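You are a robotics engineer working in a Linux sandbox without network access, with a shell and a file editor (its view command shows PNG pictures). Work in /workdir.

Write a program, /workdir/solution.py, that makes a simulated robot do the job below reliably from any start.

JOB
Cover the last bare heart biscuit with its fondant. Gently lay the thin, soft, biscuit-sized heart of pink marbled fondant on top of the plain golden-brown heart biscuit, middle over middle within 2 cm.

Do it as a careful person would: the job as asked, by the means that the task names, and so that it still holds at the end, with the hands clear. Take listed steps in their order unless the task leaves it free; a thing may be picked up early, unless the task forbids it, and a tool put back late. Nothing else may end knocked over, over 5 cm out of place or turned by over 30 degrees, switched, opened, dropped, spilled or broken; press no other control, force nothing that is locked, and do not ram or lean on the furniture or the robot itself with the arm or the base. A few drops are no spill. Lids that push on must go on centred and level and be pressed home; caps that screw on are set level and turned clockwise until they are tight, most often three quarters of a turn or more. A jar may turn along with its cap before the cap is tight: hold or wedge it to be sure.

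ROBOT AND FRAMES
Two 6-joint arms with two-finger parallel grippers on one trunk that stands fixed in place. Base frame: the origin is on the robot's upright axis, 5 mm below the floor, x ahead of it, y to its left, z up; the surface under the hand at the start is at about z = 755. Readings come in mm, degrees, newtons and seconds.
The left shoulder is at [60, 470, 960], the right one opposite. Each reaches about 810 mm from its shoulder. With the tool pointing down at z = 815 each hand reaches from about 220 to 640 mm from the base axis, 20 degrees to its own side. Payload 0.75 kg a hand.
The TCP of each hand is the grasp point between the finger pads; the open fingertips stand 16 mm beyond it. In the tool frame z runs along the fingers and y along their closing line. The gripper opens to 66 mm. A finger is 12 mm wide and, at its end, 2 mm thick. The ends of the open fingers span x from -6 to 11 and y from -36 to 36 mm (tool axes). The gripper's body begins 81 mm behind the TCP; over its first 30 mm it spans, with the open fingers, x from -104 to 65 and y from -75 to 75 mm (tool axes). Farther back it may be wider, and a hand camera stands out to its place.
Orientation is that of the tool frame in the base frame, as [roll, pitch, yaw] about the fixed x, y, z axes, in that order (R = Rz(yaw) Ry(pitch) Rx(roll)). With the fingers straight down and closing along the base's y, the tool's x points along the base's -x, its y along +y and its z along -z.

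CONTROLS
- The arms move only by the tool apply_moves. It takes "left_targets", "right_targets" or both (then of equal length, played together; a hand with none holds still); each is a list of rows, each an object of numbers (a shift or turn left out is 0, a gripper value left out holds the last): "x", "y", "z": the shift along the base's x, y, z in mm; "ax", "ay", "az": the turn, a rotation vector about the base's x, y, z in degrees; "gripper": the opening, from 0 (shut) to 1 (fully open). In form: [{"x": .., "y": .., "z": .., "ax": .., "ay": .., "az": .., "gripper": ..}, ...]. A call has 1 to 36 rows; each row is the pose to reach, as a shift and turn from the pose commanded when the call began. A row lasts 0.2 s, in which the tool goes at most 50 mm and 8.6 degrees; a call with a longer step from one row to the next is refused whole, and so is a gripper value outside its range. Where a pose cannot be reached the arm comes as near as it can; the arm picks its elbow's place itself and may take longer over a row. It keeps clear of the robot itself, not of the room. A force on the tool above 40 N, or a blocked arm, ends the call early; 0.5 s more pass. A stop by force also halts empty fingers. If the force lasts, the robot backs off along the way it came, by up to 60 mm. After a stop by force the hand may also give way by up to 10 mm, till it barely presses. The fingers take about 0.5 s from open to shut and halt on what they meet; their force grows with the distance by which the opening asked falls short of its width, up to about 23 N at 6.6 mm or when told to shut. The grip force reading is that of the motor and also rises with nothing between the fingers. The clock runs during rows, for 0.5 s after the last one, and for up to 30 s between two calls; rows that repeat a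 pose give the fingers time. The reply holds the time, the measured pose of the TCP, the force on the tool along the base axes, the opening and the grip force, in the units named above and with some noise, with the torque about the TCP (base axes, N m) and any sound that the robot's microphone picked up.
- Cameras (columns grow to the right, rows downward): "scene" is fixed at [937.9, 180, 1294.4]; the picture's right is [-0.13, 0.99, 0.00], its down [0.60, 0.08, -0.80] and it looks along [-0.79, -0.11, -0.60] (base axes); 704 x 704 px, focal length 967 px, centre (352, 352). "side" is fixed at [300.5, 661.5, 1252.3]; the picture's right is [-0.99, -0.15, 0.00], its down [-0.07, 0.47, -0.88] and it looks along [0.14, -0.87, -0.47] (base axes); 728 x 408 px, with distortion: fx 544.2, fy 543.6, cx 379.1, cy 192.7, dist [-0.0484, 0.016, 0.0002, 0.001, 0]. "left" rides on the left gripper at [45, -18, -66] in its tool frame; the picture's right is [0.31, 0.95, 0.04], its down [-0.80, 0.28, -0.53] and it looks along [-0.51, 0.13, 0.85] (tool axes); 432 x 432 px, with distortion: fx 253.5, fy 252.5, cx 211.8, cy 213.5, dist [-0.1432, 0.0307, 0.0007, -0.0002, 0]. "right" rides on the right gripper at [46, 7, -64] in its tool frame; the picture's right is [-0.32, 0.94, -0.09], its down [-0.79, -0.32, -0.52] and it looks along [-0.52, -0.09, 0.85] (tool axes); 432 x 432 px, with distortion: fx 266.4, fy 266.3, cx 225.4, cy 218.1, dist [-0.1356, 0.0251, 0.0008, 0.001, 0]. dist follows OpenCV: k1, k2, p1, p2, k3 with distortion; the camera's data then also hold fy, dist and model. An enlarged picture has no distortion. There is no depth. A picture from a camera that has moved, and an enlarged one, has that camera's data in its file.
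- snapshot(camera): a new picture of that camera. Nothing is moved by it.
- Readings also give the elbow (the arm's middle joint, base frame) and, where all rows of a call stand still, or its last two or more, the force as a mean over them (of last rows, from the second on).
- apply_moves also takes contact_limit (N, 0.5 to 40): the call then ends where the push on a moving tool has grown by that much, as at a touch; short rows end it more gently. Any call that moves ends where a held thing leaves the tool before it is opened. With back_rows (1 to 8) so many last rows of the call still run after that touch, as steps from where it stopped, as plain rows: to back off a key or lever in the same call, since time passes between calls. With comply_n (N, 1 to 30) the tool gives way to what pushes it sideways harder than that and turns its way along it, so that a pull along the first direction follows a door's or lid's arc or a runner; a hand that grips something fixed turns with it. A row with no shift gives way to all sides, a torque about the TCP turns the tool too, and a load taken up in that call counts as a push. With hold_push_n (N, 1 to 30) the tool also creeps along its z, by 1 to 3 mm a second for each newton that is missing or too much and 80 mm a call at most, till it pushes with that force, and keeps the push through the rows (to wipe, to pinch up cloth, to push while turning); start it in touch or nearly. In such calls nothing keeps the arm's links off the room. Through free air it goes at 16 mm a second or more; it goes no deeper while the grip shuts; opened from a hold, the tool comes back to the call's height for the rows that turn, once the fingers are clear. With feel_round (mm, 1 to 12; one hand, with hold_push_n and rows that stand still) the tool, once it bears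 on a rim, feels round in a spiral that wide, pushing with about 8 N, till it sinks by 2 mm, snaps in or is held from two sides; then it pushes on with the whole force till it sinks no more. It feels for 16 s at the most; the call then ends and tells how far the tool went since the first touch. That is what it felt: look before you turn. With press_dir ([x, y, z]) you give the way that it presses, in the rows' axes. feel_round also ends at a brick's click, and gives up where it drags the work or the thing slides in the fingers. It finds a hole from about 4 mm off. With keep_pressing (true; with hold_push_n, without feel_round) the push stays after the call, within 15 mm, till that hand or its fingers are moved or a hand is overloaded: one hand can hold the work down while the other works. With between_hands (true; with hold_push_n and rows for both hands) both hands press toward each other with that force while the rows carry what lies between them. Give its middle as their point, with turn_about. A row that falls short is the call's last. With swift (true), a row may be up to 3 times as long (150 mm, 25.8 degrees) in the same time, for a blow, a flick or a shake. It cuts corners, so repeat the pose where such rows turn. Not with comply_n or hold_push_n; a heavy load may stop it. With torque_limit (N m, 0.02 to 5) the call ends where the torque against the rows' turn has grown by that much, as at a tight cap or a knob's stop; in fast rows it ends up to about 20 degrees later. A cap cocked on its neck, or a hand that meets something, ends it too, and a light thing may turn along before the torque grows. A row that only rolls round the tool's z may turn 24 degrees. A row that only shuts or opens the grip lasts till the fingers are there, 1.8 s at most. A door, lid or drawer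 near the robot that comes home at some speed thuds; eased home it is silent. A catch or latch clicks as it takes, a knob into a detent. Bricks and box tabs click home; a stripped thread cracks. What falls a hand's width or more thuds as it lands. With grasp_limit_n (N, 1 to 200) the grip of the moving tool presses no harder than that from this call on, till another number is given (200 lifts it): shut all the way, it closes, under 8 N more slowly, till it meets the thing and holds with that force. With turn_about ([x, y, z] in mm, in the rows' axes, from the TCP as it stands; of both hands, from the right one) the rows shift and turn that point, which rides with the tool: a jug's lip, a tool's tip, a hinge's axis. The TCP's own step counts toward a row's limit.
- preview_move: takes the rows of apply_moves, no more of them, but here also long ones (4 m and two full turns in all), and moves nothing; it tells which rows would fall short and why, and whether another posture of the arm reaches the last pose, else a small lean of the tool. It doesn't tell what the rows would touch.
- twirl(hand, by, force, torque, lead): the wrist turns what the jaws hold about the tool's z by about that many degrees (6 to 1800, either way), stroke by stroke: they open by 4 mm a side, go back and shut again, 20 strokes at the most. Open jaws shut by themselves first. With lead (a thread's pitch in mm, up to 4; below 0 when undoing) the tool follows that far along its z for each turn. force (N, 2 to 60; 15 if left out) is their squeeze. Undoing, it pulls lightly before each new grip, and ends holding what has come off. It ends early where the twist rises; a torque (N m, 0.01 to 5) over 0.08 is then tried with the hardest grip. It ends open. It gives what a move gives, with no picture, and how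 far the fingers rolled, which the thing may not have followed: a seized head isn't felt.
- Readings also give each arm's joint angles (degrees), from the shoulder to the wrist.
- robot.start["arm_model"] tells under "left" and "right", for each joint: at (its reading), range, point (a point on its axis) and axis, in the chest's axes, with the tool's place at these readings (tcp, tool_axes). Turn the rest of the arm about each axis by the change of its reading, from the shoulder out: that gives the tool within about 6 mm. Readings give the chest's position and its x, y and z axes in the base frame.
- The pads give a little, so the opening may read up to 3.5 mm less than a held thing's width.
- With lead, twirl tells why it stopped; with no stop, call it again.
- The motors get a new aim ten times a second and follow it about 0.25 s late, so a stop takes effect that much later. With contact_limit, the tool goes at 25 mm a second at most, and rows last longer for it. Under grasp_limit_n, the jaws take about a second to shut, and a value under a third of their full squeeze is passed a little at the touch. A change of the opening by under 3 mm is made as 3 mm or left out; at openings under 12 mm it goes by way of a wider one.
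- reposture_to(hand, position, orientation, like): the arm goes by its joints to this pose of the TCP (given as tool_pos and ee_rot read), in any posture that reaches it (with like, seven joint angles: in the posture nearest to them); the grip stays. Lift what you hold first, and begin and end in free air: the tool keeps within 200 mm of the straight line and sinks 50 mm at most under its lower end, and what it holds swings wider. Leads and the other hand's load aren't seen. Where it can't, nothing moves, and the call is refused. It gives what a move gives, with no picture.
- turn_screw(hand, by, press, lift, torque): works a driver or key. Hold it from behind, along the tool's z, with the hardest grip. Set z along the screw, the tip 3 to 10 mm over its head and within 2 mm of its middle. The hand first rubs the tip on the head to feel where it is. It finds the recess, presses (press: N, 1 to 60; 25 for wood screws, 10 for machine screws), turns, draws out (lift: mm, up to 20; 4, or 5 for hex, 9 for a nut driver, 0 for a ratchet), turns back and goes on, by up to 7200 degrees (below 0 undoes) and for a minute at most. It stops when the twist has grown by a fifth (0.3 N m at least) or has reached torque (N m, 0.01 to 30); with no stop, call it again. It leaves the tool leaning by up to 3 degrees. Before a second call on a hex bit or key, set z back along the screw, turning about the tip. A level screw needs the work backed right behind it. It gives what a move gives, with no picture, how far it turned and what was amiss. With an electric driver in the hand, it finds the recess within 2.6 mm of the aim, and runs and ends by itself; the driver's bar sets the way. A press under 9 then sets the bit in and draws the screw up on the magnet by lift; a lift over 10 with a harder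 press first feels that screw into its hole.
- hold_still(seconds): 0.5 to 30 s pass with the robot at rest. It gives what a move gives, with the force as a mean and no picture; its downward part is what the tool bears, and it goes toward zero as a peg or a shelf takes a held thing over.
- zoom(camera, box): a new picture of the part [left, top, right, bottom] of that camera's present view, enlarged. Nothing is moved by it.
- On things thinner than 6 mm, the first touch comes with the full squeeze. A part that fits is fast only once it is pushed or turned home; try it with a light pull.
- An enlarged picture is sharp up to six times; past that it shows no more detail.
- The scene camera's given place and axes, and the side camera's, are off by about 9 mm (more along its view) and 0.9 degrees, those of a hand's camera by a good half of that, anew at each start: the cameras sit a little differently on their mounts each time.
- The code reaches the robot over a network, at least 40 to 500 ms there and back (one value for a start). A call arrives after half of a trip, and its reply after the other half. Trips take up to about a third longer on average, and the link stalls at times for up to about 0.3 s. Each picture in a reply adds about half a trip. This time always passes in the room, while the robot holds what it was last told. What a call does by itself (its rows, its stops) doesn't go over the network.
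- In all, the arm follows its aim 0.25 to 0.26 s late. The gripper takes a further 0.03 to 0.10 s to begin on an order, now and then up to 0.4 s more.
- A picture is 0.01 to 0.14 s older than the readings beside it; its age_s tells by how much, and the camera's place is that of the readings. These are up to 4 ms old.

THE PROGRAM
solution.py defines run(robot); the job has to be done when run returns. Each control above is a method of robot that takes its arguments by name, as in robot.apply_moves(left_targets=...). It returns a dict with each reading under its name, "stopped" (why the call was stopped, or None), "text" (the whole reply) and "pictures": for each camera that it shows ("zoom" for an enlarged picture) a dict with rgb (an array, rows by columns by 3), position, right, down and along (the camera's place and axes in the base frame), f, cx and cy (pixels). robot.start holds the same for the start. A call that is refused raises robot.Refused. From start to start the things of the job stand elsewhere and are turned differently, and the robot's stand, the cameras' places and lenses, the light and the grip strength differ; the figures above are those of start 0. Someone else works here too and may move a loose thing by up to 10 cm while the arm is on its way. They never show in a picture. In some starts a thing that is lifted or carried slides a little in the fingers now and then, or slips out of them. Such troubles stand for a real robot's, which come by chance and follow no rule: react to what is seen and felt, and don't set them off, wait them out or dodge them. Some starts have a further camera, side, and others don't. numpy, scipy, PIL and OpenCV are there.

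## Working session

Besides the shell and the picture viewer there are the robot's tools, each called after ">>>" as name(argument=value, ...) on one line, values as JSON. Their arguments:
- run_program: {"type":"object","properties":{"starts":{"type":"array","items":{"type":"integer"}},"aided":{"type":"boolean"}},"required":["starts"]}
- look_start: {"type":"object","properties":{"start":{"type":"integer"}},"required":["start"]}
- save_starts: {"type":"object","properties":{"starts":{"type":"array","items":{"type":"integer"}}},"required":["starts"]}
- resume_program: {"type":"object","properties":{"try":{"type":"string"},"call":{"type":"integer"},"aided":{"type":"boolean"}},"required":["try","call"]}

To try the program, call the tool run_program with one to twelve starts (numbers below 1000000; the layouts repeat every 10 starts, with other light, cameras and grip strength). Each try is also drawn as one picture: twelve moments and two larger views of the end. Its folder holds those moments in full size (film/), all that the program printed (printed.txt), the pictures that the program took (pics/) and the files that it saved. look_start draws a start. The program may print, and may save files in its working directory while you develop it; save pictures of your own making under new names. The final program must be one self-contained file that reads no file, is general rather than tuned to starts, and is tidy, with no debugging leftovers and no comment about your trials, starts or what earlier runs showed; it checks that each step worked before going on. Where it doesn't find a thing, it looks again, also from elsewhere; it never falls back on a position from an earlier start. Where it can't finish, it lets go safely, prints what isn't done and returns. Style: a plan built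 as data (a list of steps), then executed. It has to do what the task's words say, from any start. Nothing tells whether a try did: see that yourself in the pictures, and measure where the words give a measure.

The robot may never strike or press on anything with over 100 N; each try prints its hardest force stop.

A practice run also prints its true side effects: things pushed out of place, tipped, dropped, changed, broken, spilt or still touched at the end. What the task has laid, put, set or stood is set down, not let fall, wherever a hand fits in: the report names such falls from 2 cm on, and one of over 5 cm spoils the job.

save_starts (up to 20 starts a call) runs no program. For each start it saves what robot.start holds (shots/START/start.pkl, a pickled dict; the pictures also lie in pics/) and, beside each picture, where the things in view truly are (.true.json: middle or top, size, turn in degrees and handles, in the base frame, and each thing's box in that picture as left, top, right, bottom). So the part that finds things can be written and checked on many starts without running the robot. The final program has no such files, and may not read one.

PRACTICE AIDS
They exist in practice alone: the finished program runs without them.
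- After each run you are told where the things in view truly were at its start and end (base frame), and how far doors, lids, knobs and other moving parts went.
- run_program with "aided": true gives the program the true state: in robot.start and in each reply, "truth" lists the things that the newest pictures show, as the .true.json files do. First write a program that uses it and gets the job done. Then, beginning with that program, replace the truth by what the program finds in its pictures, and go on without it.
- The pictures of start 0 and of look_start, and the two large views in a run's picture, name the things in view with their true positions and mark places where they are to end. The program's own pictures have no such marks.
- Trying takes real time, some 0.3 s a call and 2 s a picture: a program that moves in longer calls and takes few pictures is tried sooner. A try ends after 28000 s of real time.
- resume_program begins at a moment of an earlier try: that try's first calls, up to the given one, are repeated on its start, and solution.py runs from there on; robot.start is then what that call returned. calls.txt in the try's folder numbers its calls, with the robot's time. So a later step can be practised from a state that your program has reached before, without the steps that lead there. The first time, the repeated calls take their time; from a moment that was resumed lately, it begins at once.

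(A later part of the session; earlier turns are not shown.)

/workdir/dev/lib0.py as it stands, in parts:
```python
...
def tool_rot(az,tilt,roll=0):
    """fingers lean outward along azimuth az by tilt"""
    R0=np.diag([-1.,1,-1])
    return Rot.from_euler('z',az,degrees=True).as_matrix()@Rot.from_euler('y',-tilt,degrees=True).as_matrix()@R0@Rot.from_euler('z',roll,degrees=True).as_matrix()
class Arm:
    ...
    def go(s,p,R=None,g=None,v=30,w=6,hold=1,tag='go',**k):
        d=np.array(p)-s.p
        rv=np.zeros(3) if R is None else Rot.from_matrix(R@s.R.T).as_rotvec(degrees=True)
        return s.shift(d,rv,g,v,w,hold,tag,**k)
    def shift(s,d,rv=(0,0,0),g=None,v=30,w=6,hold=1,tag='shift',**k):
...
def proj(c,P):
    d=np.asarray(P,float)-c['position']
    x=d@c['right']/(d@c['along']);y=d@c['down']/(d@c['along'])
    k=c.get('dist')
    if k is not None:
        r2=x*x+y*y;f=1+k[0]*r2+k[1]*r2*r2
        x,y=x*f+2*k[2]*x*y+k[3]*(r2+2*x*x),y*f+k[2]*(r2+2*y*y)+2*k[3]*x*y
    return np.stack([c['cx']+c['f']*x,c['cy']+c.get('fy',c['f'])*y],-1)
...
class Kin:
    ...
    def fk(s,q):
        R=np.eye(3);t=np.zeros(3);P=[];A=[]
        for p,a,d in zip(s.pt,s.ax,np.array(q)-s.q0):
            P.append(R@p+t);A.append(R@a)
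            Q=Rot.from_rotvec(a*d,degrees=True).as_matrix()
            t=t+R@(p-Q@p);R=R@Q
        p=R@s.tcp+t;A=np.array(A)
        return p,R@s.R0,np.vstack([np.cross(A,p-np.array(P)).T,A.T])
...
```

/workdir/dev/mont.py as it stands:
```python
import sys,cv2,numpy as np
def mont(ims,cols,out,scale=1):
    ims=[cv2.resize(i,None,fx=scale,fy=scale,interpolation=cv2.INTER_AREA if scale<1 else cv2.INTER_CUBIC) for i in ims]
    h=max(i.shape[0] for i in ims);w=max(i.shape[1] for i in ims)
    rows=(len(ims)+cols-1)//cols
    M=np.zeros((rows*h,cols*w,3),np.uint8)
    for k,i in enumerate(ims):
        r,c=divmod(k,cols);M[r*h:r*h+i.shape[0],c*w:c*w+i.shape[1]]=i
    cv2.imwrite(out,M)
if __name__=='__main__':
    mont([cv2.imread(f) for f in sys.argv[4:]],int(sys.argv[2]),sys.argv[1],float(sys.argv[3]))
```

>>> run_program(starts=[2,4,6], aided=true)

```text
start 2: the program ran to its end; ended at 11 s after 12 calls; force stops 0; side effects: none; picture: runs/006_start2/film.png
truly, at the start (base frame, mm): fondant heart middle [575.0, -98.0, 761.0]; plain heart biscuit middle [440.0, -65.0, 773.0], turned 49.0 degrees; phone stand middle [414.0, -280.0, 979.0], turned 3.0 degrees; stitching wheel middle [279.0, -145.0, 757.0], turned -89.0 degrees; toothed wheel middle [279.0, -74.0, 756.0], turned to -0.0 degrees (shut 0.0, open 360.0); water pot middle [405.0, 144.0, 769.0], turned 75.0 degrees; teddy bear biscuit middle [466.0, 87.0, 773.0], turned 86.0 degrees; phone stand arm middle [377.0, -361.0, 1219.0], turned to 0.0 degrees (shut 0.0, open 170.0); cooling rack middle [479.0, 25.0, 761.0], turned 40.0 degrees; teddy bear biscuit middle [505.0, 40.0, 773.0], turned 86.0 degrees; teddy bear biscuit middle [512.0, 130.0, 773.0], turned 86.0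 degrees; water brush middle [446.0, 222.0, 757.0], turned 14.0 degrees; teddy bear biscuit middle [554.0, 79.0, 773.0], turned 86.0 degrees; phone clamp middle [329.0, -458.0, 1211.0], slid to -0.0 (shut 0.0, open 27.0); teddy bear biscuit middle [635.0, 70.0, 773.0], turned 86.0 degrees; fondant smoother middle [477.0, -466.0, 776.0], turned 108.0 degrees
truly, at the end (base frame, mm): fondant heart middle [575.0, -98.0, 761.0]; plain heart biscuit middle [440.0, -65.0, 773.0], turned 49.0 degrees; fondant board middle [642.0, -143.0, 756.0], turned 24.0 degrees; teddy bear biscuit middle [505.0, 40.0, 773.0], turned 86.0 degrees; cooling rack middle [479.0, 25.0, 761.0], turned 40.0 degrees; teddy bear biscuit middle [554.0, 79.0, 773.0], turned 86.0 degrees; teddy bear biscuit middle [635.0, 70.0, 773.0], turned 86.0 degrees; teddy bear biscuit middle [466.0, 87.0, 773.0], turned 86.0 degrees; teddy bear biscuit middle [512.0, 130.0, 773.0], turned 86.0 degrees; phone stand middle [414.0, -280.0, 979.0], turned 3.0 degrees; stitching wheel middle [279.0, -145.0, 757.0], turned -89.0 degrees; phone stand arm middle [377.0, -361.0, 1219.0], turned to 0.0 degrees (shut 0.0, open 170.0); water pot middle [405.0, 144.0, 769.0], turned 75.0 degrees; heart cutter middle [755.0, -287.0, 762.0], turned 125.0 degrees; toothed wheel middle [279.0, -74.0, 756.0], turned to -0.0 degrees (shut 0.0, open 360.0); teddy bear cutter middle [680.0, -341.0, 760.0], turned 89.0 degrees
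truly, parts that move: toothed wheel turns from 0 (shut) to 360 (open) degrees: -0 at the start, -0 to -0 on the way, -0 at the end; phone stand arm turns from 0 (shut) to 170 (open) degrees: 0 at the start, 0 to 0 on the way, 0 at the end; phone clamp slides from 0 (shut) to 27 (open) mm: -0 at the start, -0 to -0 on the way, -0 at the end
go p 243.7 -208.6 997.3 | -179.4 -0.5 180.0 |F 8.7 10.8 1.2 |w 66.0 0.0 |q 54.9 -5.6 108.6 0.1 77.9 54.8 |fk -0.0 -0.2 -0.4 
go p 227.9 -248.7 1002.3 | -179.6 -0.4 180.0 |F 6.8 10.6 0.6 |w 66.0 0.1 |q 52.8 -13.7 116.0 0.1 78.4 52.7 |fk 0.0 -0.1 -0.6 
go p 434.6 -59.4 847.7 | -179.0 14.3 125.5 |F 1.7 -2.7 2.8 |w 13.6 0.0 |q 54.4 67.6 18.2 1.1 79.9 -0.4 |fk 0.3 -0.3 -0.1 
go p 545.3 -64.6 874.9 | 179.7 42.8 131.6 |F 8.8 -10.7 -4.9 |w 13.6 0.1 |q 47.7 59.6 37.8 0.3 39.8 -0.8 |fk 0.5 -0.1 0.2 
go p 564.2 -83.5 868.7 | -179.9 47.2 132.4 |F -19.0 21.6 3.6 |w 13.6 0.1 |q 47.7 70.1 20.3 0.0 42.5 0.0 |fk 0.0 -0.3 -0.7 
want [567.40059969 -89.61852549 822.3137085 ]
left hand would fall short: row 1, 2, 3, 4, 5, 6, 7 (row 1: joint 2 at its end (1 is at the shoulder); short by 14.0 mm and 0.0 degrees; no clear posture reaches the last pose from here)

start 4: the program ran to its end; ended at 13 s after 12 calls; force stops 0; side effects: none; picture: runs/006_start4/film.png
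truly, at the start (base frame, mm): fondant heart middle [581.0, 9.0, 756.0]; plain heart biscuit middle [500.0, 38.0, 769.0], turned 18.0 degrees; teddy bear biscuit middle [444.0, 175.0, 769.0], turned 96.0 degrees; water pot middle [323.0, 214.0, 764.0], turned 94.0 degrees; cooling rack middle [467.0, 115.0, 757.0], turned 49.0 degrees; teddy bear biscuit middle [490.0, 134.0, 769.0], turned 96.0 degrees; teddy bear biscuit middle [483.0, 224.0, 769.0], turned 96.0 degrees; phone stand arm middle [447.0, -267.0, 1179.0], turned to 0.0 degrees (shut 0.0, open 170.0); teddy bear biscuit middle [532.0, 181.0, 769.0], turned 96.0 degrees; phone stand middle [458.0, -186.0, 957.0], turned 20.0 degrees; water brush middle [466.0, 354.0, 752.0], turned 4.0 degrees; teddy bear biscuit middle [613.0, 185.0, 769.0], turned 96.0 degrees; stitching wheel middle [315.0, -112.0, 753.0], turned -66.0 degrees; toothed wheel middle [287.0, -47.0, 752.0], turned to -0.0 degrees (shut 0.0, open 360.0); lustre dust pot middle [546.0, 419.0, 753.0], turned 116.0 degrees; dusting brush middle [637.0, 364.0, 752.0], turned 120.0 degrees
truly, at the end (base frame, mm): fondant heart middle [581.0, 9.0, 756.0]; plain heart biscuit middle [500.0, 38.0, 769.0], turned 18.0 degrees; fondant board middle [655.0, -25.0, 751.0], turned 33.0 degrees; teddy bear biscuit middle [490.0, 134.0, 769.0], turned 96.0 degrees; cooling rack middle [467.0, 115.0, 757.0], turned 49.0 degrees; teddy bear biscuit middle [532.0, 181.0, 769.0], turned 96.0 degrees; teddy bear biscuit middle [613.0, 185.0, 769.0], turned 96.0 degrees; teddy bear biscuit middle [444.0, 175.0, 769.0], turned 96.0 degrees; phone stand middle [458.0, -186.0, 957.0], turned 20.0 degrees; teddy bear biscuit middle [483.0, 224.0, 769.0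], turned 96.0 degrees; heart cutter middle [778.0, -144.0, 758.0], turned 102.0 degrees; phone stand arm middle [447.0, -267.0, 1179.0], turned to 0.0 degrees (shut 0.0, open 170.0); stitching wheel middle [315.0, -112.0, 753.0], turned -66.0 degrees; teddy bear cutter middle [756.0, -204.0, 756.0], turned 100.0 degrees; toothed wheel middle [287.0, -47.0, 752.0], turned to -0.0 degrees (shut 0.0, open 360.0); water pot middle [323.0, 214.0, 764.0], turned 94.0 degrees
truly, parts that move: phone stand arm turns from 0 (shut) to 170 (open) degrees: 0 at the start, 0 to 0 on the way, 0 at the end; toothed wheel turns from 0 (shut) to 360 (open) degrees: -0 at the start, -0 to -0 on the way, -0 at the end
go p 242.8 -145.1 995.5 | -178.4 -0.9 -179.9 |F 9.2 14.3 3.3 |w 66.0 0.1 |q 60.7 4.9 96.4 0.0 80.6 60.5 |fk -0.4 0.0 -0.1 
go p 228.6 -247.2 1006.2 | -179.2 -0.6 -179.9 |F 7.6 12.2 2.0 |w 66.0 0.1 |q 52.9 -13.3 114.8 0.0 79.5 52.7 |fk 0.1 0.1 -0.1 
go p 492.8 42.2 844.1 | -179.1 14.6 135.7 |F -14.2 14.4 2.1 |w 13.9 0.2 |q 44.4 49.5 54.3 1.0 61.6 -0.5 |fk -0.0 -0.1 0.7 
go p 549.6 35.9 874.0 | 179.9 42.8 138.2 |F 18.8 -16.8 -5.0 |w 13.9 0.0 |q 41.5 42.0 72.1 0.3 23.2 -0.5 |fk 0.3 0.2 -0.1 
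go p 571.6 17.4 839.6 | -179.9 46.8 138.5 |F -17.1 14.3 5.2 |w 13.9 0.1 |q 41.4 49.8 66.2 0.4 17.2 -0.5 |fk 0.5 0.7 0.4 
want [572.52700253  16.49722041 817.3137085 ]
left hand would fall short: row 5, 6, 7 (row 5: joint 2 at its end (1 is at the shoulder); short by 9.0 mm and 0.0 degrees; no clear posture reaches the last pose from here)

start 6: the program ran to its end; ended at 15 s after 12 calls; force stops 0; side effects: none; picture: runs/006_start6/film.png
truly, at the start (base frame, mm): fondant heart middle [588.0, -14.0, 765.0]; plain heart biscuit middle [448.0, -19.0, 777.0], turned -146.0 degrees; phone stand middle [437.0, -210.0, 973.0], turned -9.0 degrees; water pot middle [399.0, 228.0, 773.0], turned 110.0 degrees; teddy bear biscuit middle [469.0, 165.0, 777.0], turned 90.0 degrees; phone stand arm middle [387.0, -279.0, 1203.0], turned to 0.0 degrees (shut 0.0, open 170.0); teddy bear biscuit middle [512.0, 210.0, 777.0], turned 90.0 degrees; stitching wheel middle [319.0, -81.0, 761.0], turned -79.0 degrees; cooling rack middle [486.0, 104.0, 765.0], turned 43.0 degrees; teddy bear biscuit middle [510.0, 120.0, 777.0], turned 90.0 degrees; phone clamp middle [323.0, -361.0, 1196.0], slid to -0.0 (shut 0.0, open 26.0); water brush middle [469.0, 317.0, 761.0], turned 11.0 degrees; teddy bear biscuit middle [557.0, 162.0, 777.0], turned 90.0 degrees; toothed wheel middle [305.0, -12.0, 760.0], turned to -0.0 degrees (shut 0.0, open 360.0); teddy bear biscuit middle [638.0, 157.0, 777.0], turned 90.0 degrees; fondant smoother middle [526.0, -372.0, 780.0], turned 85.0 degrees
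truly, at the end (base frame, mm): fondant heart middle [588.0, -14.0, 765.0]; plain heart biscuit middle [448.0, -19.0, 777.0], turned -146.0 degrees; fondant board middle [658.0, -56.0, 760.0], turned 27.0 degrees; teddy bear biscuit middle [510.0, 120.0, 777.0], turned 90.0 degrees; cooling rack middle [486.0, 104.0, 765.0], turned 43.0 degrees; teddy bear biscuit middle [557.0, 162.0, 777.0], turned 90.0 degrees; teddy bear biscuit middle [638.0, 157.0, 777.0], turned 90.0 degrees; teddy bear biscuit middle [469.0, 165.0, 777.0], turned 90.0 degrees; phone stand middle [437.0, -210.0, 973.0], turned -9.0 degrees; teddy bear biscuit middle [512.0, 210.0, 777.0], turned 90.0 degrees; phone clamp middle [323.0, -361.0, 1196.0], slid to -0.0 (shut 0.0, open 26.0); phone stand arm middle [387.0, -279.0, 1203.0], turned to 0.0 degrees (shut 0.0, open 170.0); stitching wheel middle [319.0, -81.0, 761.0], turned -79.0 degrees; heart cutter middle [774.0, -193.0, 766.0], turned 58.0 degrees; toothed wheel middle [305.0, -12.0, 760.0], turned to -0.0 degrees (shut 0.0, open 360.0); teddy bear cutter middle [701.0, -260.0, 764.0], turned 130.0 degrees
truly, parts that move: phone stand arm turns from 0 (shut) to 170 (open) degrees: 0 at the start, 0 to 0 on the way, 0 at the end; phone clamp slides from 0 (shut) to 26 (open) mm: -0 at the start, -0 to -0 on the way, -0 at the end; toothed wheel turns from 0 (shut) to 360 (open) degrees: -0 at the start, -0 to -0 on the way, -0 at the end
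go p 242.7 -178.1 994.8 | -178.1 -0.7 -179.9 |F 10.3 14.7 2.7 |w 66.1 0.1 |q 58.2 -0.1 102.8 -0.3 79.4 58.1 |fk -0.3 0.4 -0.3 
go p 229.3 -249.0 1003.6 | -178.8 -0.5 -179.9 |F 7.3 12.2 1.5 |w 66.1 0.2 |q 52.8 -13.2 115.3 -0.3 79.2 52.7 |fk -0.2 0.2 -0.6 
go p 446.4 -15.0 850.9 | -179.3 14.6 128.9 |F -17.3 21.7 -0.7 |w 13.7 0.0 |q 51.2 52.5 47.4 0.8 65.6 -0.3 |fk 0.0 0.3 -0.5 
go p 551.6 15.9 880.3 | 179.6 42.6 136.5 |F 17.7 -16.8 -4.2 |w 13.7 0.1 |q 42.7 44.6 65.8 0.2 27.1 -0.8 |fk 0.0 0.0 -0.4 
go p 578.8 -7.9 850.6 | -179.8 47.1 137.7 |F -16.4 14.3 4.6 |w 13.7 0.0 |q 42.6 53.8 56.3 -0.1 22.9 0.3 |fk 0.4 0.7 -0.8 
want [579.66005294  -6.35504853 826.3137085 ]
left hand would fall short: row 4, 5, 6, 7 (row 4: joint 2 at its end (1 is at the shoulder); short by 15.0 mm and 0.0 degrees; no clear posture reaches the last pose from here)
```

```bash
cd /workdir; cat > dev/v.py <<'E'
import sys;sys.path.insert(0,'/workdir/dev')
from mont import *
import glob,os
N=int(os.environ.get('N',1));K=int(os.environ.get('K',0))
ds=sorted(glob.glob('/workdir/runs/*'));ds=ds[len(ds)-N-K:len(ds)-K]
if 'D' in os.environ: ds=[glob.glob(f'/workdir/runs/{int(x):03d}_*')[0] for x in os.environ['D'].split(',')]
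size=int(sys.argv[1]) if len(sys.argv)>1 else 400
cols=int(sys.argv[2]) if len(sys.argv)>2 else 4
ims=[]
for d in ds:
  fs=[f for f in sorted(glob.glob(d+'/'+os.environ.get('G','pics/*.png'))) if '/000_' not in f]
  if len(sys.argv)>3: fs=eval('fs['+sys.argv[3]+']')
  for f in fs:
    i=cv2.imread(f);k=size/max(i.shape);i=cv2.resize(i,None,fx=k,fy=k,interpolation=cv2.INTER_AREA)
    i=(255*(i/255.)**float(os.environ.get('GA',0.7))).astype(np.uint8)
    cv2.putText(i,os.path.basename(d).replace('start','')+' '+os.path.basename(f)[:-4],(4,14),0,.45,(0,255,255),1);ims.append(i)
mont(ims,cols,'/workdir/dev/m.png');print(len(ims))
E
N=3 GA=0.5 python3 dev/v.py 330 6
```

```text
18
```

View /workdir/dev/m.png

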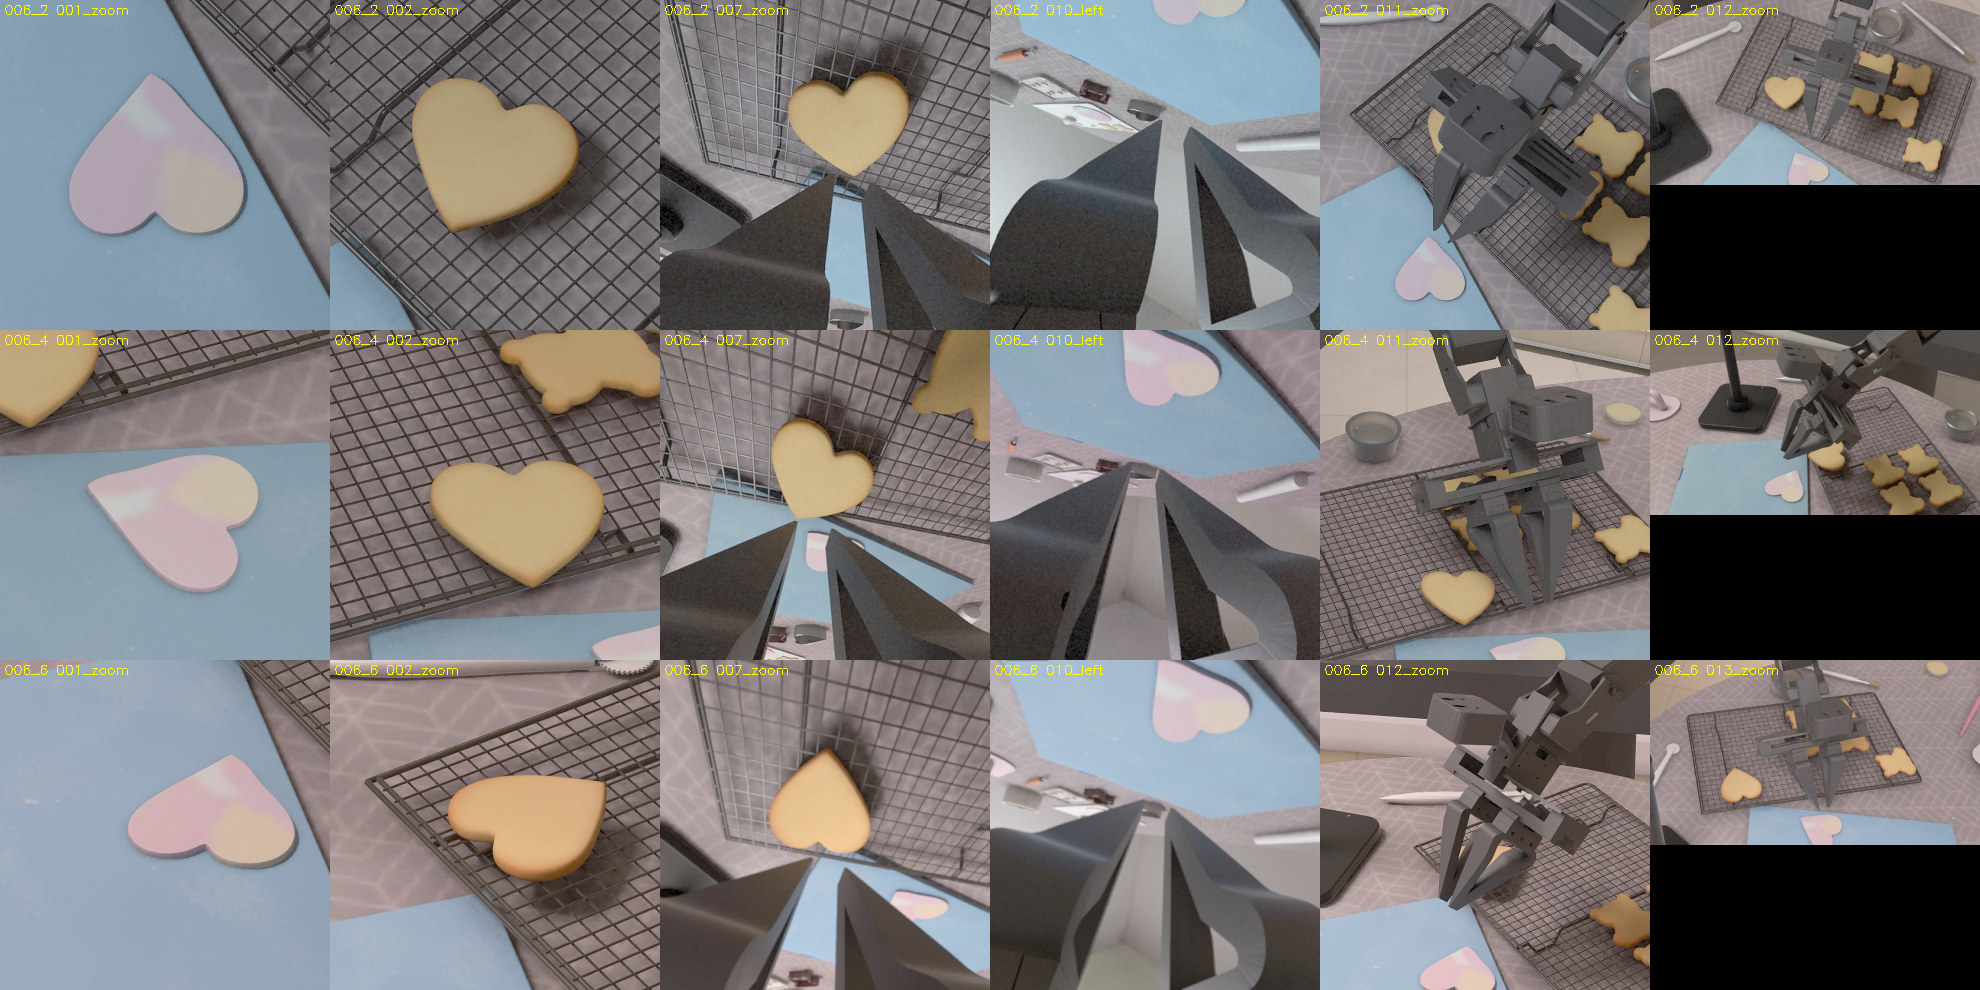

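```bash
cd /workdir; cat > dev/col.py <<'E'
import json,pickle,glob,sys,cv2
import numpy as np
sys.path.insert(0,'dev')
from mont import mont
np.set_printoptions(precision=2,suppress=True,linewidth=200)
ims=[]
for i in range(20):
    s=pickle.load(open(f'shots/{i}/start.pkl','rb'))
    c=s['pictures']['scene'];im=cv2.GaussianBlur(c['rgb'].astype(np.float32),(0,0),1)
    T={t['name']:t for t in json.load(open(f'shots/{i}/pics/000_scene.true.json'))['things']}
    L=np.log(im+4)
    u=L[...,0]-L[...,2]; v=L[...,1]-(L[...,0]+L[...,2])/2; y=L.mean(2)
    X=np.dstack([u,v,y])
    def box(n,g=0):
        l,t,r,b=T[n]['box'];return X[max(t-g,0):b+g,l-g:r+g].reshape(-1,3)
    f=box('fondant heart');b=box('plain heart biscuit')
    bo=np.median(f[f[:,0]<np.percentile(f[:,0],20)],0)
    ff=f[f[:,0]>bo[0]+.35]
    bi=np.median(b[b[:,0]>np.percentile(b[:,0],50)],0)
    tb=np.median(box('stitching wheel',25),0)
    print(i,'board',bo,'fond u',np.percentile(ff[:,0],[5,50,95]),'v',np.percentile(ff[:,1],[5,50,95]),'y',np.median(ff[:,2]).round(2),'bisc',bi,'table',tb)
E
python3 dev/col.py
```

```text
0 board [-0.52  0.09  4.88] fond u [-0.04  0.11  0.28] v [-0.1  -0.07  0.07] y 5.11 bisc [0.76 0.13 4.74] table [ 0.1  -0.04  4.49]
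1 board [-0.51  0.1   4.92] fond u [-0.06  0.07  0.2 ] v [-0.11 -0.09  0.03] y 5.18 bisc [0.64 0.11 4.86] table [ 0.04 -0.06  4.69]
2 board [-0.57  0.07  4.78] fond u [-0.11  0.01  0.14] v [-0.14 -0.1   0.01] y 5.0 bisc [0.7  0.15 4.69] table [ 0.01 -0.06  4.49]
3 board [-0.41  0.08  5.01] fond u [0.07 0.21 0.36] v [-0.14 -0.11  0.01] y 5.2 bisc [0.9  0.12 4.89] table [ 0.27 -0.04  4.89]
4 board [-0.43  0.06  4.63] fond u [0.03 0.17 0.32] v [-0.12 -0.1   0.03] y 4.99 bisc [0.82 0.15 4.66] table [ 0.17 -0.09  4.42]
5 board [-0.25  0.05  4.74] fond u [0.19 0.3  0.43] v [-0.13 -0.1   0.  ] y 5.05 bisc [0.86 0.07 4.74] table [ 0.28 -0.07  4.61]
6 board [-0.37  0.01  4.94] fond u [0.08 0.28 0.44] v [-0.18 -0.14 -0.02] y 5.15 bisc [0.97 0.09 4.88] table [ 0.25 -0.1   4.6 ]
7 board [-0.52  0.02  4.86] fond u [-0.07  0.07  0.18] v [-0.11 -0.08  0.03] y 5.08 bisc [0.63 0.17 4.8 ] table [ 0.05 -0.05  4.62]
8 board [-0.37  0.02  4.71] fond u [0.05 0.17 0.33] v [-0.17 -0.14 -0.02] y 4.98 bisc [0.72 0.02 4.74] table [ 0.16 -0.09  4.37]
9 board [-0.56  0.04  4.66] fond u [-0.13 -0.01  0.14] v [-0.18 -0.15 -0.04] y 4.92 bisc [0.56 0.02 4.65] table [ 0.02 -0.09  4.34]
10 board [-0.47  0.08  4.81] fond u [0.   0.14 0.25] v [-0.06 -0.04  0.06] y 5.02 bisc [0.66 0.15 4.82] table [ 0.15 -0.04  4.43]
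11 board [-0.55  0.07  4.61] fond u [-0.12 -0.02  0.11] v [-0.13 -0.1  -0.  ] y 4.95 bisc [0.56 0.05 4.74] table [ 0.01 -0.07  4.36]
12 board [-0.56  0.11  4.64] fond u [-0.12  0.05  0.22] v [-0.14 -0.09  0.02] y 4.93 bisc [0.83 0.17 4.59] table [ 0.08 -0.07  4.43]
13 board [-0.43  0.07  4.94] fond u [0.05 0.19 0.33] v [-0.19 -0.16 -0.04] y 5.2 bisc [0.77 0.07 4.86] table [ 0.21 -0.08  4.56]
14 board [-0.43  0.02  4.78] fond u [0.   0.13 0.26] v [-0.16 -0.13 -0.02] y 5.02 bisc [0.67 0.06 4.8 ] table [ 0.12 -0.1   4.65]
15 board [-0.35  0.13  4.72] fond u [0.07 0.19 0.32] v [-0.05 -0.02  0.08] y 5.08 bisc [0.79 0.17 4.78] table [0.17 0.01 4.54]
16 board [-0.46  0.08  4.76] fond u [0.   0.12 0.25] v [-0.1  -0.07  0.04] y 5.03 bisc [0.72 0.13 4.63] table [ 0.18 -0.01  4.39]
17 board [-0.46  0.11  4.86] fond u [0.01 0.15 0.31] v [-0.15 -0.11  0.01] y 5.25 bisc [0.82 0.11 4.88] table [ 0.18 -0.04  4.56]
18 board [-0.45  0.03  4.74] fond u [0.03 0.17 0.33] v [-0.18 -0.14 -0.02] y 5.05 bisc [0.78 0.13 4.73] table [ 0.16 -0.09  4.45]
19 board [-0.42  0.03  4.86] fond u [0.01 0.12 0.23] v [-0.12 -0.09  0.  ] y 5.22 bisc [0.66 0.13 4.83] table [ 0.14 -0.07  4.53]
```

```bash
cd /workdir; cat > dev/tpl.py <<'E'
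import json,pickle,glob,sys,cv2
import numpy as np
sys.path.insert(0,'dev')
from mont import mont
from lib0 import proj
np.set_printoptions(precision=1,suppress=True,linewidth=200)
def load(f):
    c=json.load(open(f.replace('.png','.json')));c={k:(np.array(v) if isinstance(v,list) else v) for k,v in c.items()};c['rgb']=cv2.imread(f)[...,::-1];return c
ims=[];out={}
for i in (2,4,6):
    T={t['name']:t for t in json.load(open(f'shots/{i}/pics/000_scene.true.json'))['things']}
    for n,f in (('fondant heart','001'),('plain heart biscuit','002')):
        c=load(f'runs/006_start{i}/pics/{f}_zoom.png')
        P=np.array(T[n]['centre']);g=(np.arange(560)-280)*.2
        X,Y=np.meshgrid(g,-g);G=np.dstack([X+P[0],Y+P[1],X*0+P[2]])
        uv=proj(c,G).astype(np.float32);im=cv2.remap(np.ascontiguousarray(c['rgb']),uv[...,0],uv[...,1],1,borderMode=cv2.BORDER_REPLICATE)
        L=np.log(cv2.GaussianBlur(im.astype(np.float32),(0,0),1)+8);u=L[...,0]-L[...,2]
        m=(u>np.median(u[250:310,250:310])-.3).astype(np.uint8)
        m=cv2.morphologyEx(m,cv2.MORPH_OPEN,np.ones((3,3),np.uint8))
        _,lab=cv2.connectedComponents(m);m=(lab==lab[280,280]).astype(np.uint8)
        ct=max(cv2.findContours(m,0,1)[0],key=len);M=cv2.moments(ct);cx,cy=M['m10']/M['m00'],M['m01']/M['m00']
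        p=(ct[:,0]-[cx,cy])*[.2,-.2];th=np.degrees(np.arctan2(p[:,1],p[:,0]));r=np.hypot(*p.T)
        t0=th[r.argmax()];A=np.arange(0,181,5.)
        t0=min(t0+np.arange(-5,5,.2),key=lambda t:np.abs(np.interp(t+A,th,r,period=360)-np.interp(t-A,th,r,period=360)).sum())
        r1,r2=np.interp(t0+A,th,r,period=360),np.interp(t0-A,th,r,period=360)
        Req=np.sqrt(M['m00']*.04/np.pi)
        print(i,n,'off',np.array([cx-280,280-cy])*.2,'tip',round(t0,1),T[n].get('yaw'),'Req',round(Req,2),'asym',np.abs(r1-r2).max().round(2));print((r1+r2)/2/Req*28)
        out.setdefault(n,[]).append((r1+r2)/2/Req)
        im=im[...,::-1].copy();cv2.drawContours(im,[ct],0,(0,0,255));ims.append(im)
mont(ims,6,'dev/m.png',.55)
pickle.dump(out,open('dev/tpl.pkl','wb'))
E
python3 dev/tpl.py
```

```text
2 fondant heart off [-6.3 -3.1] tip -183.5 None Req 27.69 asym 2.58
[34.1 33.4 31.3 29.1 27.5 26.2 25.3 24.7 24.4 24.1 24.2 24.3 24.6 25.1 25.7 26.6 27.5 28.5 29.7 30.8 31.9 32.8 33.3 33.5 33.7 33.3 32.6 31.7 30.4 28.9 27.4 25.6 23.6 21.6 19.3 17.2 16.6]
2 plain heart biscuit off [-6.4 -2.2] tip -143.6 49.0 Req 30.19 asym 7.45
[33.  32.9 32.6 32.1 31.1 30.  28.8 27.5 26.2 24.7 23.3 21.9 21.2 21.4 22.4 23.5 24.6 25.7 26.6 27.7 28.6 29.6 30.8 31.9 31.9 31.1 30.3 29.8 29.2 28.7 28.1 27.7 27.3 27.  26.7 26.6 26.6]
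4 fondant heart off [ 7.7 -4.8] tip -175.2 None Req 28.02 asym 2.1
[33.8 33.1 31.2 29.3 27.4 26.  25.3 24.7 24.4 24.1 24.1 24.3 24.7 25.1 25.8 26.6 27.6 28.7 29.9 31.1 32.2 33.  33.6 33.7 33.7 33.2 32.4 31.4 30.  28.4 27.  25.4 23.7 21.9 20.  18.1 16.8]
4 plain heart biscuit off [11.1 -3.5] tip -58.8 18.0 Req 30.4 asym 0.97
[33.3 31.8 30.2 29.  27.9 27.1 26.2 25.8 25.6 25.3 25.1 25.2 25.5 26.  26.5 26.9 27.5 28.3 28.9 29.7 30.3 31.  31.3 31.7 32.2 31.9 31.8 31.4 30.7 29.5 28.4 27.1 25.4 23.4 21.1 19.  18.2]
6 fondant heart off [-8.2 17.2] tip -180.8 None Req 28.07 asym 3.1
[34.1 33.6 31.4 29.2 27.6 26.3 25.4 24.8 24.4 24.2 24.3 24.3 24.7 25.1 25.7 26.4 27.3 28.3 29.4 30.4 31.4 32.2 32.8 33.1 33.3 33.3 32.8 32.  30.8 29.5 27.4 25.5 23.6 21.9 20.  18.1 17.2]
6 plain heart biscuit off [-5.9 12.3] tip 18.2 -146.0 Req 31.18 asym 7.31
[33.9 33.9 33.1 32.2 31.3 30.1 28.6 27.  25.3 23.7 24.1 21.4 21.8 22.5 23.9 24.2 24.9 25.3 25.9 26.6 27.1 28.3 28.8 29.9 31.2 32.1 31.3 30.3 29.7 29.3 28.6 28.2 28.1 27.4 27.3 27.  26.8]
```

View /workdir/dev/m.png

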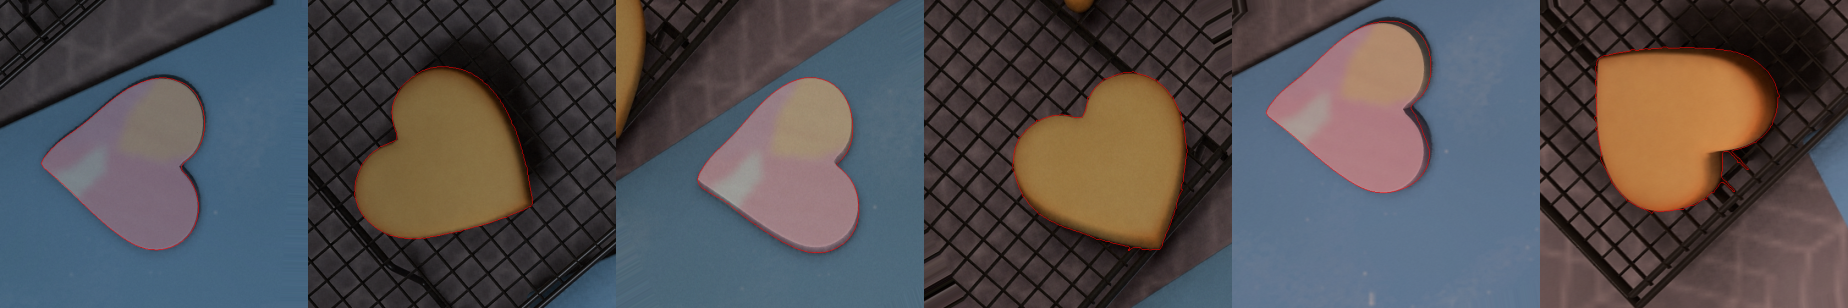

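```bash
cd /workdir; cat >> dev/lib0.py <<'E'
def ik(k,p,R,q):
    q=np.array(q,float)
    for _ in range(50):
        p1,R1,J=k.fk(q);e=np.r_[p-p1,Rot.from_matrix(R@R1.T).as_rotvec()]
        W=np.r_[1,1,1,200,200,200.]
        if np.linalg.norm(e*W)<.01:break
        Jw=J*W[:,None];d=np.degrees(np.linalg.solve(Jw.T@Jw+4*np.eye(6),Jw.T@(e*W)));q+=d/max(1,np.abs(d).max()/10)
    return q
E
cat > dev/e6.py <<'E'
def run(robot):
    Arm.show=lambda s,t:None
    a=Arm(robot);k=Kin(robot.start)
    b=Arm(robot,'right');b.go([240,b.p[1],1000]);b.go([230,-250,1000])
    st={'p':a.p,'R':a.R};log=[]
    Q=lambda:np.array(a.last['left_joint angles'])[k.idx]
    def goq(q,v=20,hold=1):
        p,R,_=k.fk(q)
        r=a.shift(p-st['p'],Rot.from_matrix(R@st['R'].T).as_rotvec(degrees=True),v=v,hold=hold);st.update(p=p,R=R)
        log.append((q.copy(),Q(),ik(k,a.p,a.R,Q()),r['left_force'],r['left_moment']))
    q0=ik(k,np.array([550,50,880.]),tool_rot(-41,25),Q())
    goq(q0);goq(q0)
    for j in range(6):
        for d in (1,2,3,2,1,0,-1,-2,-3,-2,-1,0) if j in(1,2) else (2,4,2,0,-2,0):
            q=q0.copy();q[j]+=d;goq(q)
    for d in(-10,0,-10,0):
        q=q0+np.array([.3,1,-1.5,1,1,2])*d;goq(q,v=30)
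    pickle.dump(log,open('log.pkl','wb'))
E
cat dev/lib0.py dev/e6.py > solution.py
```

```text
(no output)
```

>>> run_program(starts=[0,13], aided=true)

```text
start 0: the program ran to its end; ended at 66 s after 56 calls; force stops 0; side effects: none; picture: runs/007_start0/film.png
truly, at the start (base frame, mm): fondant heart middle [559.0, 58.0, 764.0]; plain heart biscuit middle [483.0, 80.0, 776.0], turned -9.0 degrees; stitching wheel middle [293.0, -69.0, 760.0], turned -85.0 degrees; toothed wheel middle [286.0, 2.0, 759.0], turned to -0.0 degrees (shut 0.0, open 360.0); phone stand middle [426.0, -168.0, 977.0], turned 19.0 degrees; teddy bear biscuit middle [422.0, 223.0, 776.0], turned 96.0 degrees; water pot middle [342.0, 269.0, 772.0], turned 98.0 degrees; teddy bear biscuit middle [461.0, 272.0, 776.0], turned 96.0 degrees; cooling rack middle [445.0, 164.0, 764.0], turned 49.0 degrees; teddy bear biscuit middle [468.0, 182.0, 776.0], turned 96.0 degrees; teddy bear biscuit middle [510.0, 229.0, 776.0], turned 96.0 degrees; water brush middle [408.0, 429.0, 760.0], turned 52.0 degrees; teddy bear biscuit middle [591.0, 233.0, 776.0], turned 96.0 degrees; lustre dust pot middle [526.0, 408.0, 761.0], turned 152.0 degrees; fondant smoother middle [513.0, -306.0, 779.0], turned 62.0 degrees; fondant board middle [633.0, 24.0, 759.0], turned 33.0 degrees
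truly, at the end (base frame, mm): fondant heart middle [559.0, 58.0, 764.0]; plain heart biscuit middle [483.0, 80.0, 776.0], turned -9.0 degrees; fondant board middle [633.0, 24.0, 759.0], turned 33.0 degrees; teddy bear biscuit middle [468.0, 182.0, 776.0], turned 96.0 degrees; cooling rack middle [445.0, 164.0, 764.0], turned 49.0 degrees; teddy bear biscuit middle [510.0, 229.0, 776.0], turned 96.0 degrees; teddy bear biscuit middle [591.0, 233.0, 776.0], turned 96.0 degrees; teddy bear biscuit middle [422.0, 223.0, 776.0], turned 96.0 degrees; phone stand middle [426.0, -168.0, 977.0], turned 19.0 degrees; teddy bear biscuit middle [461.0, 272.0, 776.0], turned 96.0 degrees; teddy bear cutter middle [660.0, -172.0, 763.0], turned 61.0 degrees; heart cutter middle [753.0, -119.0, 765.0], turned 144.0 degrees; toothed wheel middle [286.0, 2.0, 759.0], turned to -0.0 degrees (shut 0.0, open 360.0); stitching wheel middle [293.0, -69.0, 760.0], turned -85.0 degrees; water pot middle [342.0, 269.0, 772.0], turned 98.0 degrees; rolling pin middle [834.0, 193.0, 768.0], turned -83.0 degrees
truly, parts that move: toothed wheel turns from 0 (shut) to 360 (open) degrees: -0 at the start, -0 to -0 on the way, -0 at the end

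start 13: the program ran to its end; ended at 70 s after 56 calls; force stops 0; side effects: none; picture: runs/007_start13/film.png
truly, at the start (base frame, mm): fondant heart middle [590.0, 34.0, 758.0]; plain heart biscuit middle [501.0, 38.0, 770.0], turned -72.0 degrees; phone stand middle [448.0, -175.0, 970.0], turned 18.0 degrees; stitching wheel middle [317.0, -103.0, 754.0], turned -82.0 degrees; toothed wheel middle [308.0, -32.0, 753.0], turned to -0.0 degrees (shut 0.0, open 360.0); water pot middle [356.0, 212.0, 765.0], turned 96.0 degrees; teddy bear biscuit middle [453.0, 199.0, 770.0], turned 96.0 degrees; phone stand arm middle [435.0, -261.0, 1204.0], turned to 0.0 degrees (shut 0.0, open 170.0); cooling rack middle [476.0, 139.0, 758.0], turned 49.0 degrees; teddy bear biscuit middle [499.0, 158.0, 770.0], turned 96.0 degrees; teddy bear biscuit middle [491.0, 248.0, 770.0], turned 96.0 degrees; teddy bear biscuit middle [541.0, 205.0, 770.0], turned 96.0 degrees; water brush middle [412.0, 350.0, 754.0], turned 52.0 degrees; fondant smoother middle [557.0, -322.0, 773.0], turned 100.0 degrees; teddy bear biscuit middle [622.0, 209.0, 770.0], turned 96.0 degrees; fondant board middle [664.0, 0.0, 752.0], turned 33.0 degrees
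truly, at the end (base frame, mm): fondant heart middle [590.0, 34.0, 758.0]; plain heart biscuit middle [501.0, 38.0, 770.0], turned -72.0 degrees; teddy bear biscuit middle [499.0, 158.0, 770.0], turned 96.0 degrees; cooling rack middle [476.0, 139.0, 758.0], turned 49.0 degrees; teddy bear biscuit middle [541.0, 205.0, 770.0], turned 96.0 degrees; fondant board middle [664.0, 0.0, 752.0], turned 33.0 degrees; teddy bear biscuit middle [622.0, 209.0, 770.0], turned 96.0 degrees; teddy bear biscuit middle [453.0, 199.0, 770.0], turned 96.0 degrees; teddy bear biscuit middle [491.0, 248.0, 770.0], turned 96.0 degrees; phone stand middle [448.0, -175.0, 970.0], turned 18.0 degrees; water pot middle [356.0, 212.0, 765.0], turned 96.0 degrees; toothed wheel middle [308.0, -32.0, 753.0], turned to -0.0 degrees (shut 0.0, open 360.0); phone stand arm middle [435.0, -261.0, 1204.0], turned to 0.0 degrees (shut 0.0, open 170.0); stitching wheel middle [317.0, -103.0, 754.0], turned -82.0 degrees; heart cutter middle [796.0, -128.0, 759.0], turned 72.0 degrees; teddy bear cutter middle [761.0, -180.0, 757.0], turned 62.0 degrees
truly, parts that move: toothed wheel turns from 0 (shut) to 360 (open) degrees: -0 at the start, -0 to -0 on the way, -0 at the end; phone stand arm turns from 0 (shut) to 170 (open) degrees: 0 at the start, 0 to 0 on the way, 0 at the end
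```

```bash
cd /workdir; python3 - <<'E'
import pickle,numpy as np,glob
A,B=[pickle.load(open(f,'rb')) for f in sorted(glob.glob('runs/007*/log.pkl'))]
f=lambda v:' '.join(f'{x:5.1f}' for x in v)
for i,(a,b) in enumerate(zip(A,B)):
    d=a[0]-A[0][0];j=np.abs(d).argmax()
    print(j,f'{d[j]:3.0f}','|',f(a[0]-a[1]),'|',f(b[0]-b[1]))
E
```

```text
0   0 |   0.2   0.6  -1.7  -1.0   0.7   0.9 |   0.1   0.8  -1.8  -1.0   0.3   0.8
0   0 |   0.2   0.6  -1.7  -0.9   0.9   0.9 |   0.1   0.7  -1.8  -1.0   0.3   0.8
0   2 |   0.4   0.6  -1.8  -1.1   0.9   0.9 |   0.4   0.6  -1.4  -1.0   0.5   0.6
0   4 |   0.3   0.7  -1.8  -1.0   0.7   0.8 |   0.4   0.6  -1.4  -1.1   0.2   0.7
0   2 |   0.0   0.6  -1.7  -1.1   0.8   0.9 |   0.0   0.6  -1.5  -1.0   0.6   0.9
0   0 |   0.1   0.6  -1.5  -1.2   0.5   0.9 |   0.0   0.7  -1.5  -1.2   0.6   0.8
0  -2 |   0.1   0.5  -1.5  -1.1   0.7   0.9 |   0.1   0.6  -1.4  -1.1   0.4   1.0
0   0 |   0.4   0.4  -1.5  -1.0   0.9   0.8 |   0.4   0.5  -1.2  -1.3   0.2   1.0
1   1 |   0.4   0.6  -1.6  -1.0   0.9   0.8 |   0.4   0.7  -1.1  -1.4   0.3   1.1
1   2 |   0.3   0.8  -1.6  -1.0   0.9   0.7 |   0.4   1.0  -1.2  -1.4   0.5   1.1
1   3 |   0.3   0.7  -1.7  -1.0   0.8   0.7 |   0.4   0.9  -1.5  -1.2   0.6   1.0
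1   2 |   0.3  -0.3  -1.6  -0.8   0.7   0.6 |   0.4  -0.1  -1.3  -1.2   0.2   1.0
1   1 |   0.3  -1.3  -1.6  -0.9   0.9   0.6 |   0.4  -1.1  -1.2  -1.3   0.5   1.0
0   0 |   0.3  -1.9  -1.6  -0.9   0.9   0.6 |   0.4  -1.8  -1.2  -1.1   0.3   1.0
1  -1 |   0.3  -1.8  -1.6  -0.8   0.7   0.6 |   0.4  -2.0  -1.2  -1.1   0.1   1.0
1  -2 |   0.3  -2.0  -1.4  -0.8   0.5   0.6 |   0.4  -2.0  -1.2  -1.3   0.2   1.0
1  -3 |   0.3  -2.3  -1.0  -0.8   0.3   0.6 |   0.4  -1.8  -1.0  -1.3   0.4   1.0
1  -2 |   0.3  -1.3  -0.6  -0.9  -0.1   0.6 |   0.4  -0.8  -1.1  -1.1   0.5   0.9
1  -1 |   0.3  -0.2  -0.7  -1.0   0.2   0.6 |   0.4   0.2  -1.1  -1.0   0.3   0.8
0   0 |   0.3   0.6  -1.1  -1.1   0.6   1.0 |   0.4   0.9  -1.1  -1.1   0.3   0.8
2   1 |   0.3   0.6  -1.4  -1.1   0.8   1.0 |   0.4   0.7  -0.7  -1.5   0.4   0.9
2   2 |   0.3   0.6  -1.1  -1.1   0.7   1.0 |   0.4   0.6  -0.7  -1.3   0.3   0.8
2   3 |   0.3   0.6  -1.3  -1.0   0.8   1.0 |   0.3   0.5  -0.6  -1.1   0.3   0.8
2   2 |   0.3   0.5  -1.4  -1.0   0.4   1.0 |   0.4   0.6  -1.7  -1.1   0.3   0.8
2   1 |   0.3   0.4  -1.7  -0.9   0.4   1.0 |   0.4   0.5  -1.2  -1.3   0.0   0.8
0   0 |   0.3   0.4  -1.5  -1.0   0.4   0.9 |   0.4   0.6  -1.2  -1.2   0.1   0.8
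2  -1 |   0.3   0.3  -1.4  -1.1   0.3   0.9 |   0.4   0.6  -1.4  -1.0   0.0   0.8
2  -2 |   0.3   0.2  -1.2  -1.2   0.3   0.9 |   0.4   0.6  -1.6  -1.4   0.3   0.8
2  -3 |   0.2   0.1  -1.0  -1.0   0.1   0.9 |   0.4   0.6  -1.2  -1.2   0.1   0.8
2  -2 |   0.2   0.2  -0.8  -1.0   0.5   0.9 |   0.4   0.5  -1.2  -1.3   0.5   0.7
2  -1 |   0.3   0.3  -0.9  -0.9   0.5   0.9 |   0.4   0.4  -0.6  -1.5   0.5   1.1
0   0 |   0.3   0.4  -0.9  -1.0   0.6   0.9 |   0.4   0.4  -0.4  -1.3   0.2   1.1
3   2 |   0.3   0.3  -1.0  -0.8   0.6   0.7 |   0.4   0.4  -0.6  -1.0   0.2   0.9
3   4 |   0.2   0.3  -1.0  -0.8   0.5   0.9 |   0.4   0.4  -0.6  -1.3   0.3   1.2
3   2 |   0.2   0.4  -1.3  -1.1   0.7   0.8 |   0.4   0.4  -0.7  -1.3   0.2   0.8
0   0 |   0.2   0.3  -1.3  -1.4   0.5   0.9 |   0.4   0.4  -0.8  -1.6   0.2   0.9
3  -2 |   0.2   0.4  -1.4  -1.0   0.6   0.9 |   0.4   0.4  -0.8  -1.7   0.0   1.0
0   0 |   0.2   0.4  -1.4  -1.0   0.7   0.8 |   0.4   0.4  -0.9  -1.2   0.2   1.2
4   2 |   0.2   0.4  -1.4  -0.9   1.0   0.8 |   0.4   0.3  -1.3  -1.3   0.8   1.2
4   4 |   0.2   0.4  -1.4  -1.0   1.1   0.8 |   0.4   0.4  -1.4  -1.1   0.6   1.1
4   2 |   0.2   0.3  -1.2  -0.9  -0.1   0.8 |   0.4   0.4  -1.4  -1.2   0.0   1.1
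0   0 |   0.2   0.4  -1.3  -1.0   0.5   0.8 |   0.4   0.4  -1.4  -1.4   0.2   1.0
4  -2 |   0.2   0.4  -1.3  -1.1   0.6   0.8 |   0.4   0.4  -1.0  -1.2  -0.2   1.0
0   0 |   0.2   0.3  -1.3  -1.1   0.8   0.8 |   0.4   0.4  -1.2  -1.2   0.6   1.0
5   2 |   0.2   0.3  -1.1  -1.1   0.4   1.3 |   0.4   0.4  -1.2  -1.2   0.3   0.9
5   4 |   0.2   0.4  -1.3  -1.0   0.7   1.0 |   0.4   0.4  -1.2  -1.1   0.3   1.2
5   2 |   0.2   0.3  -1.3  -1.0   0.7   0.8 |   0.4   0.4  -1.2  -1.1   0.2   0.6
0   0 |   0.2   0.3  -1.4  -1.0   0.6   0.5 |   0.4   0.4  -1.2  -1.4   0.2   0.8
5  -2 |   0.2   0.3  -1.4  -1.1   0.6   0.6 |   0.4   0.4  -1.0  -1.4   0.2   0.8
0   0 |   0.2   0.4  -1.6  -1.0   0.9   1.1 |   0.4   0.3  -1.0  -1.3   0.4   1.2
5 -20 |   0.2  -2.1  -0.3  -2.0  -0.5   1.5 |   0.2  -2.2   0.5  -2.3  -1.1   1.8
0   0 |   0.3   0.4  -1.4  -0.8   0.5   1.0 |   0.4   0.6  -1.4  -1.1   0.2   1.2
5 -20 |   0.4  -2.0  -0.3  -2.2  -0.2   2.0 |   0.3  -2.1   0.3  -2.3  -0.8   1.7
0   0 |   0.4   0.4  -1.2  -0.8   0.5   0.8 |   0.5   0.8  -1.6  -1.3   0.3   1.2
```

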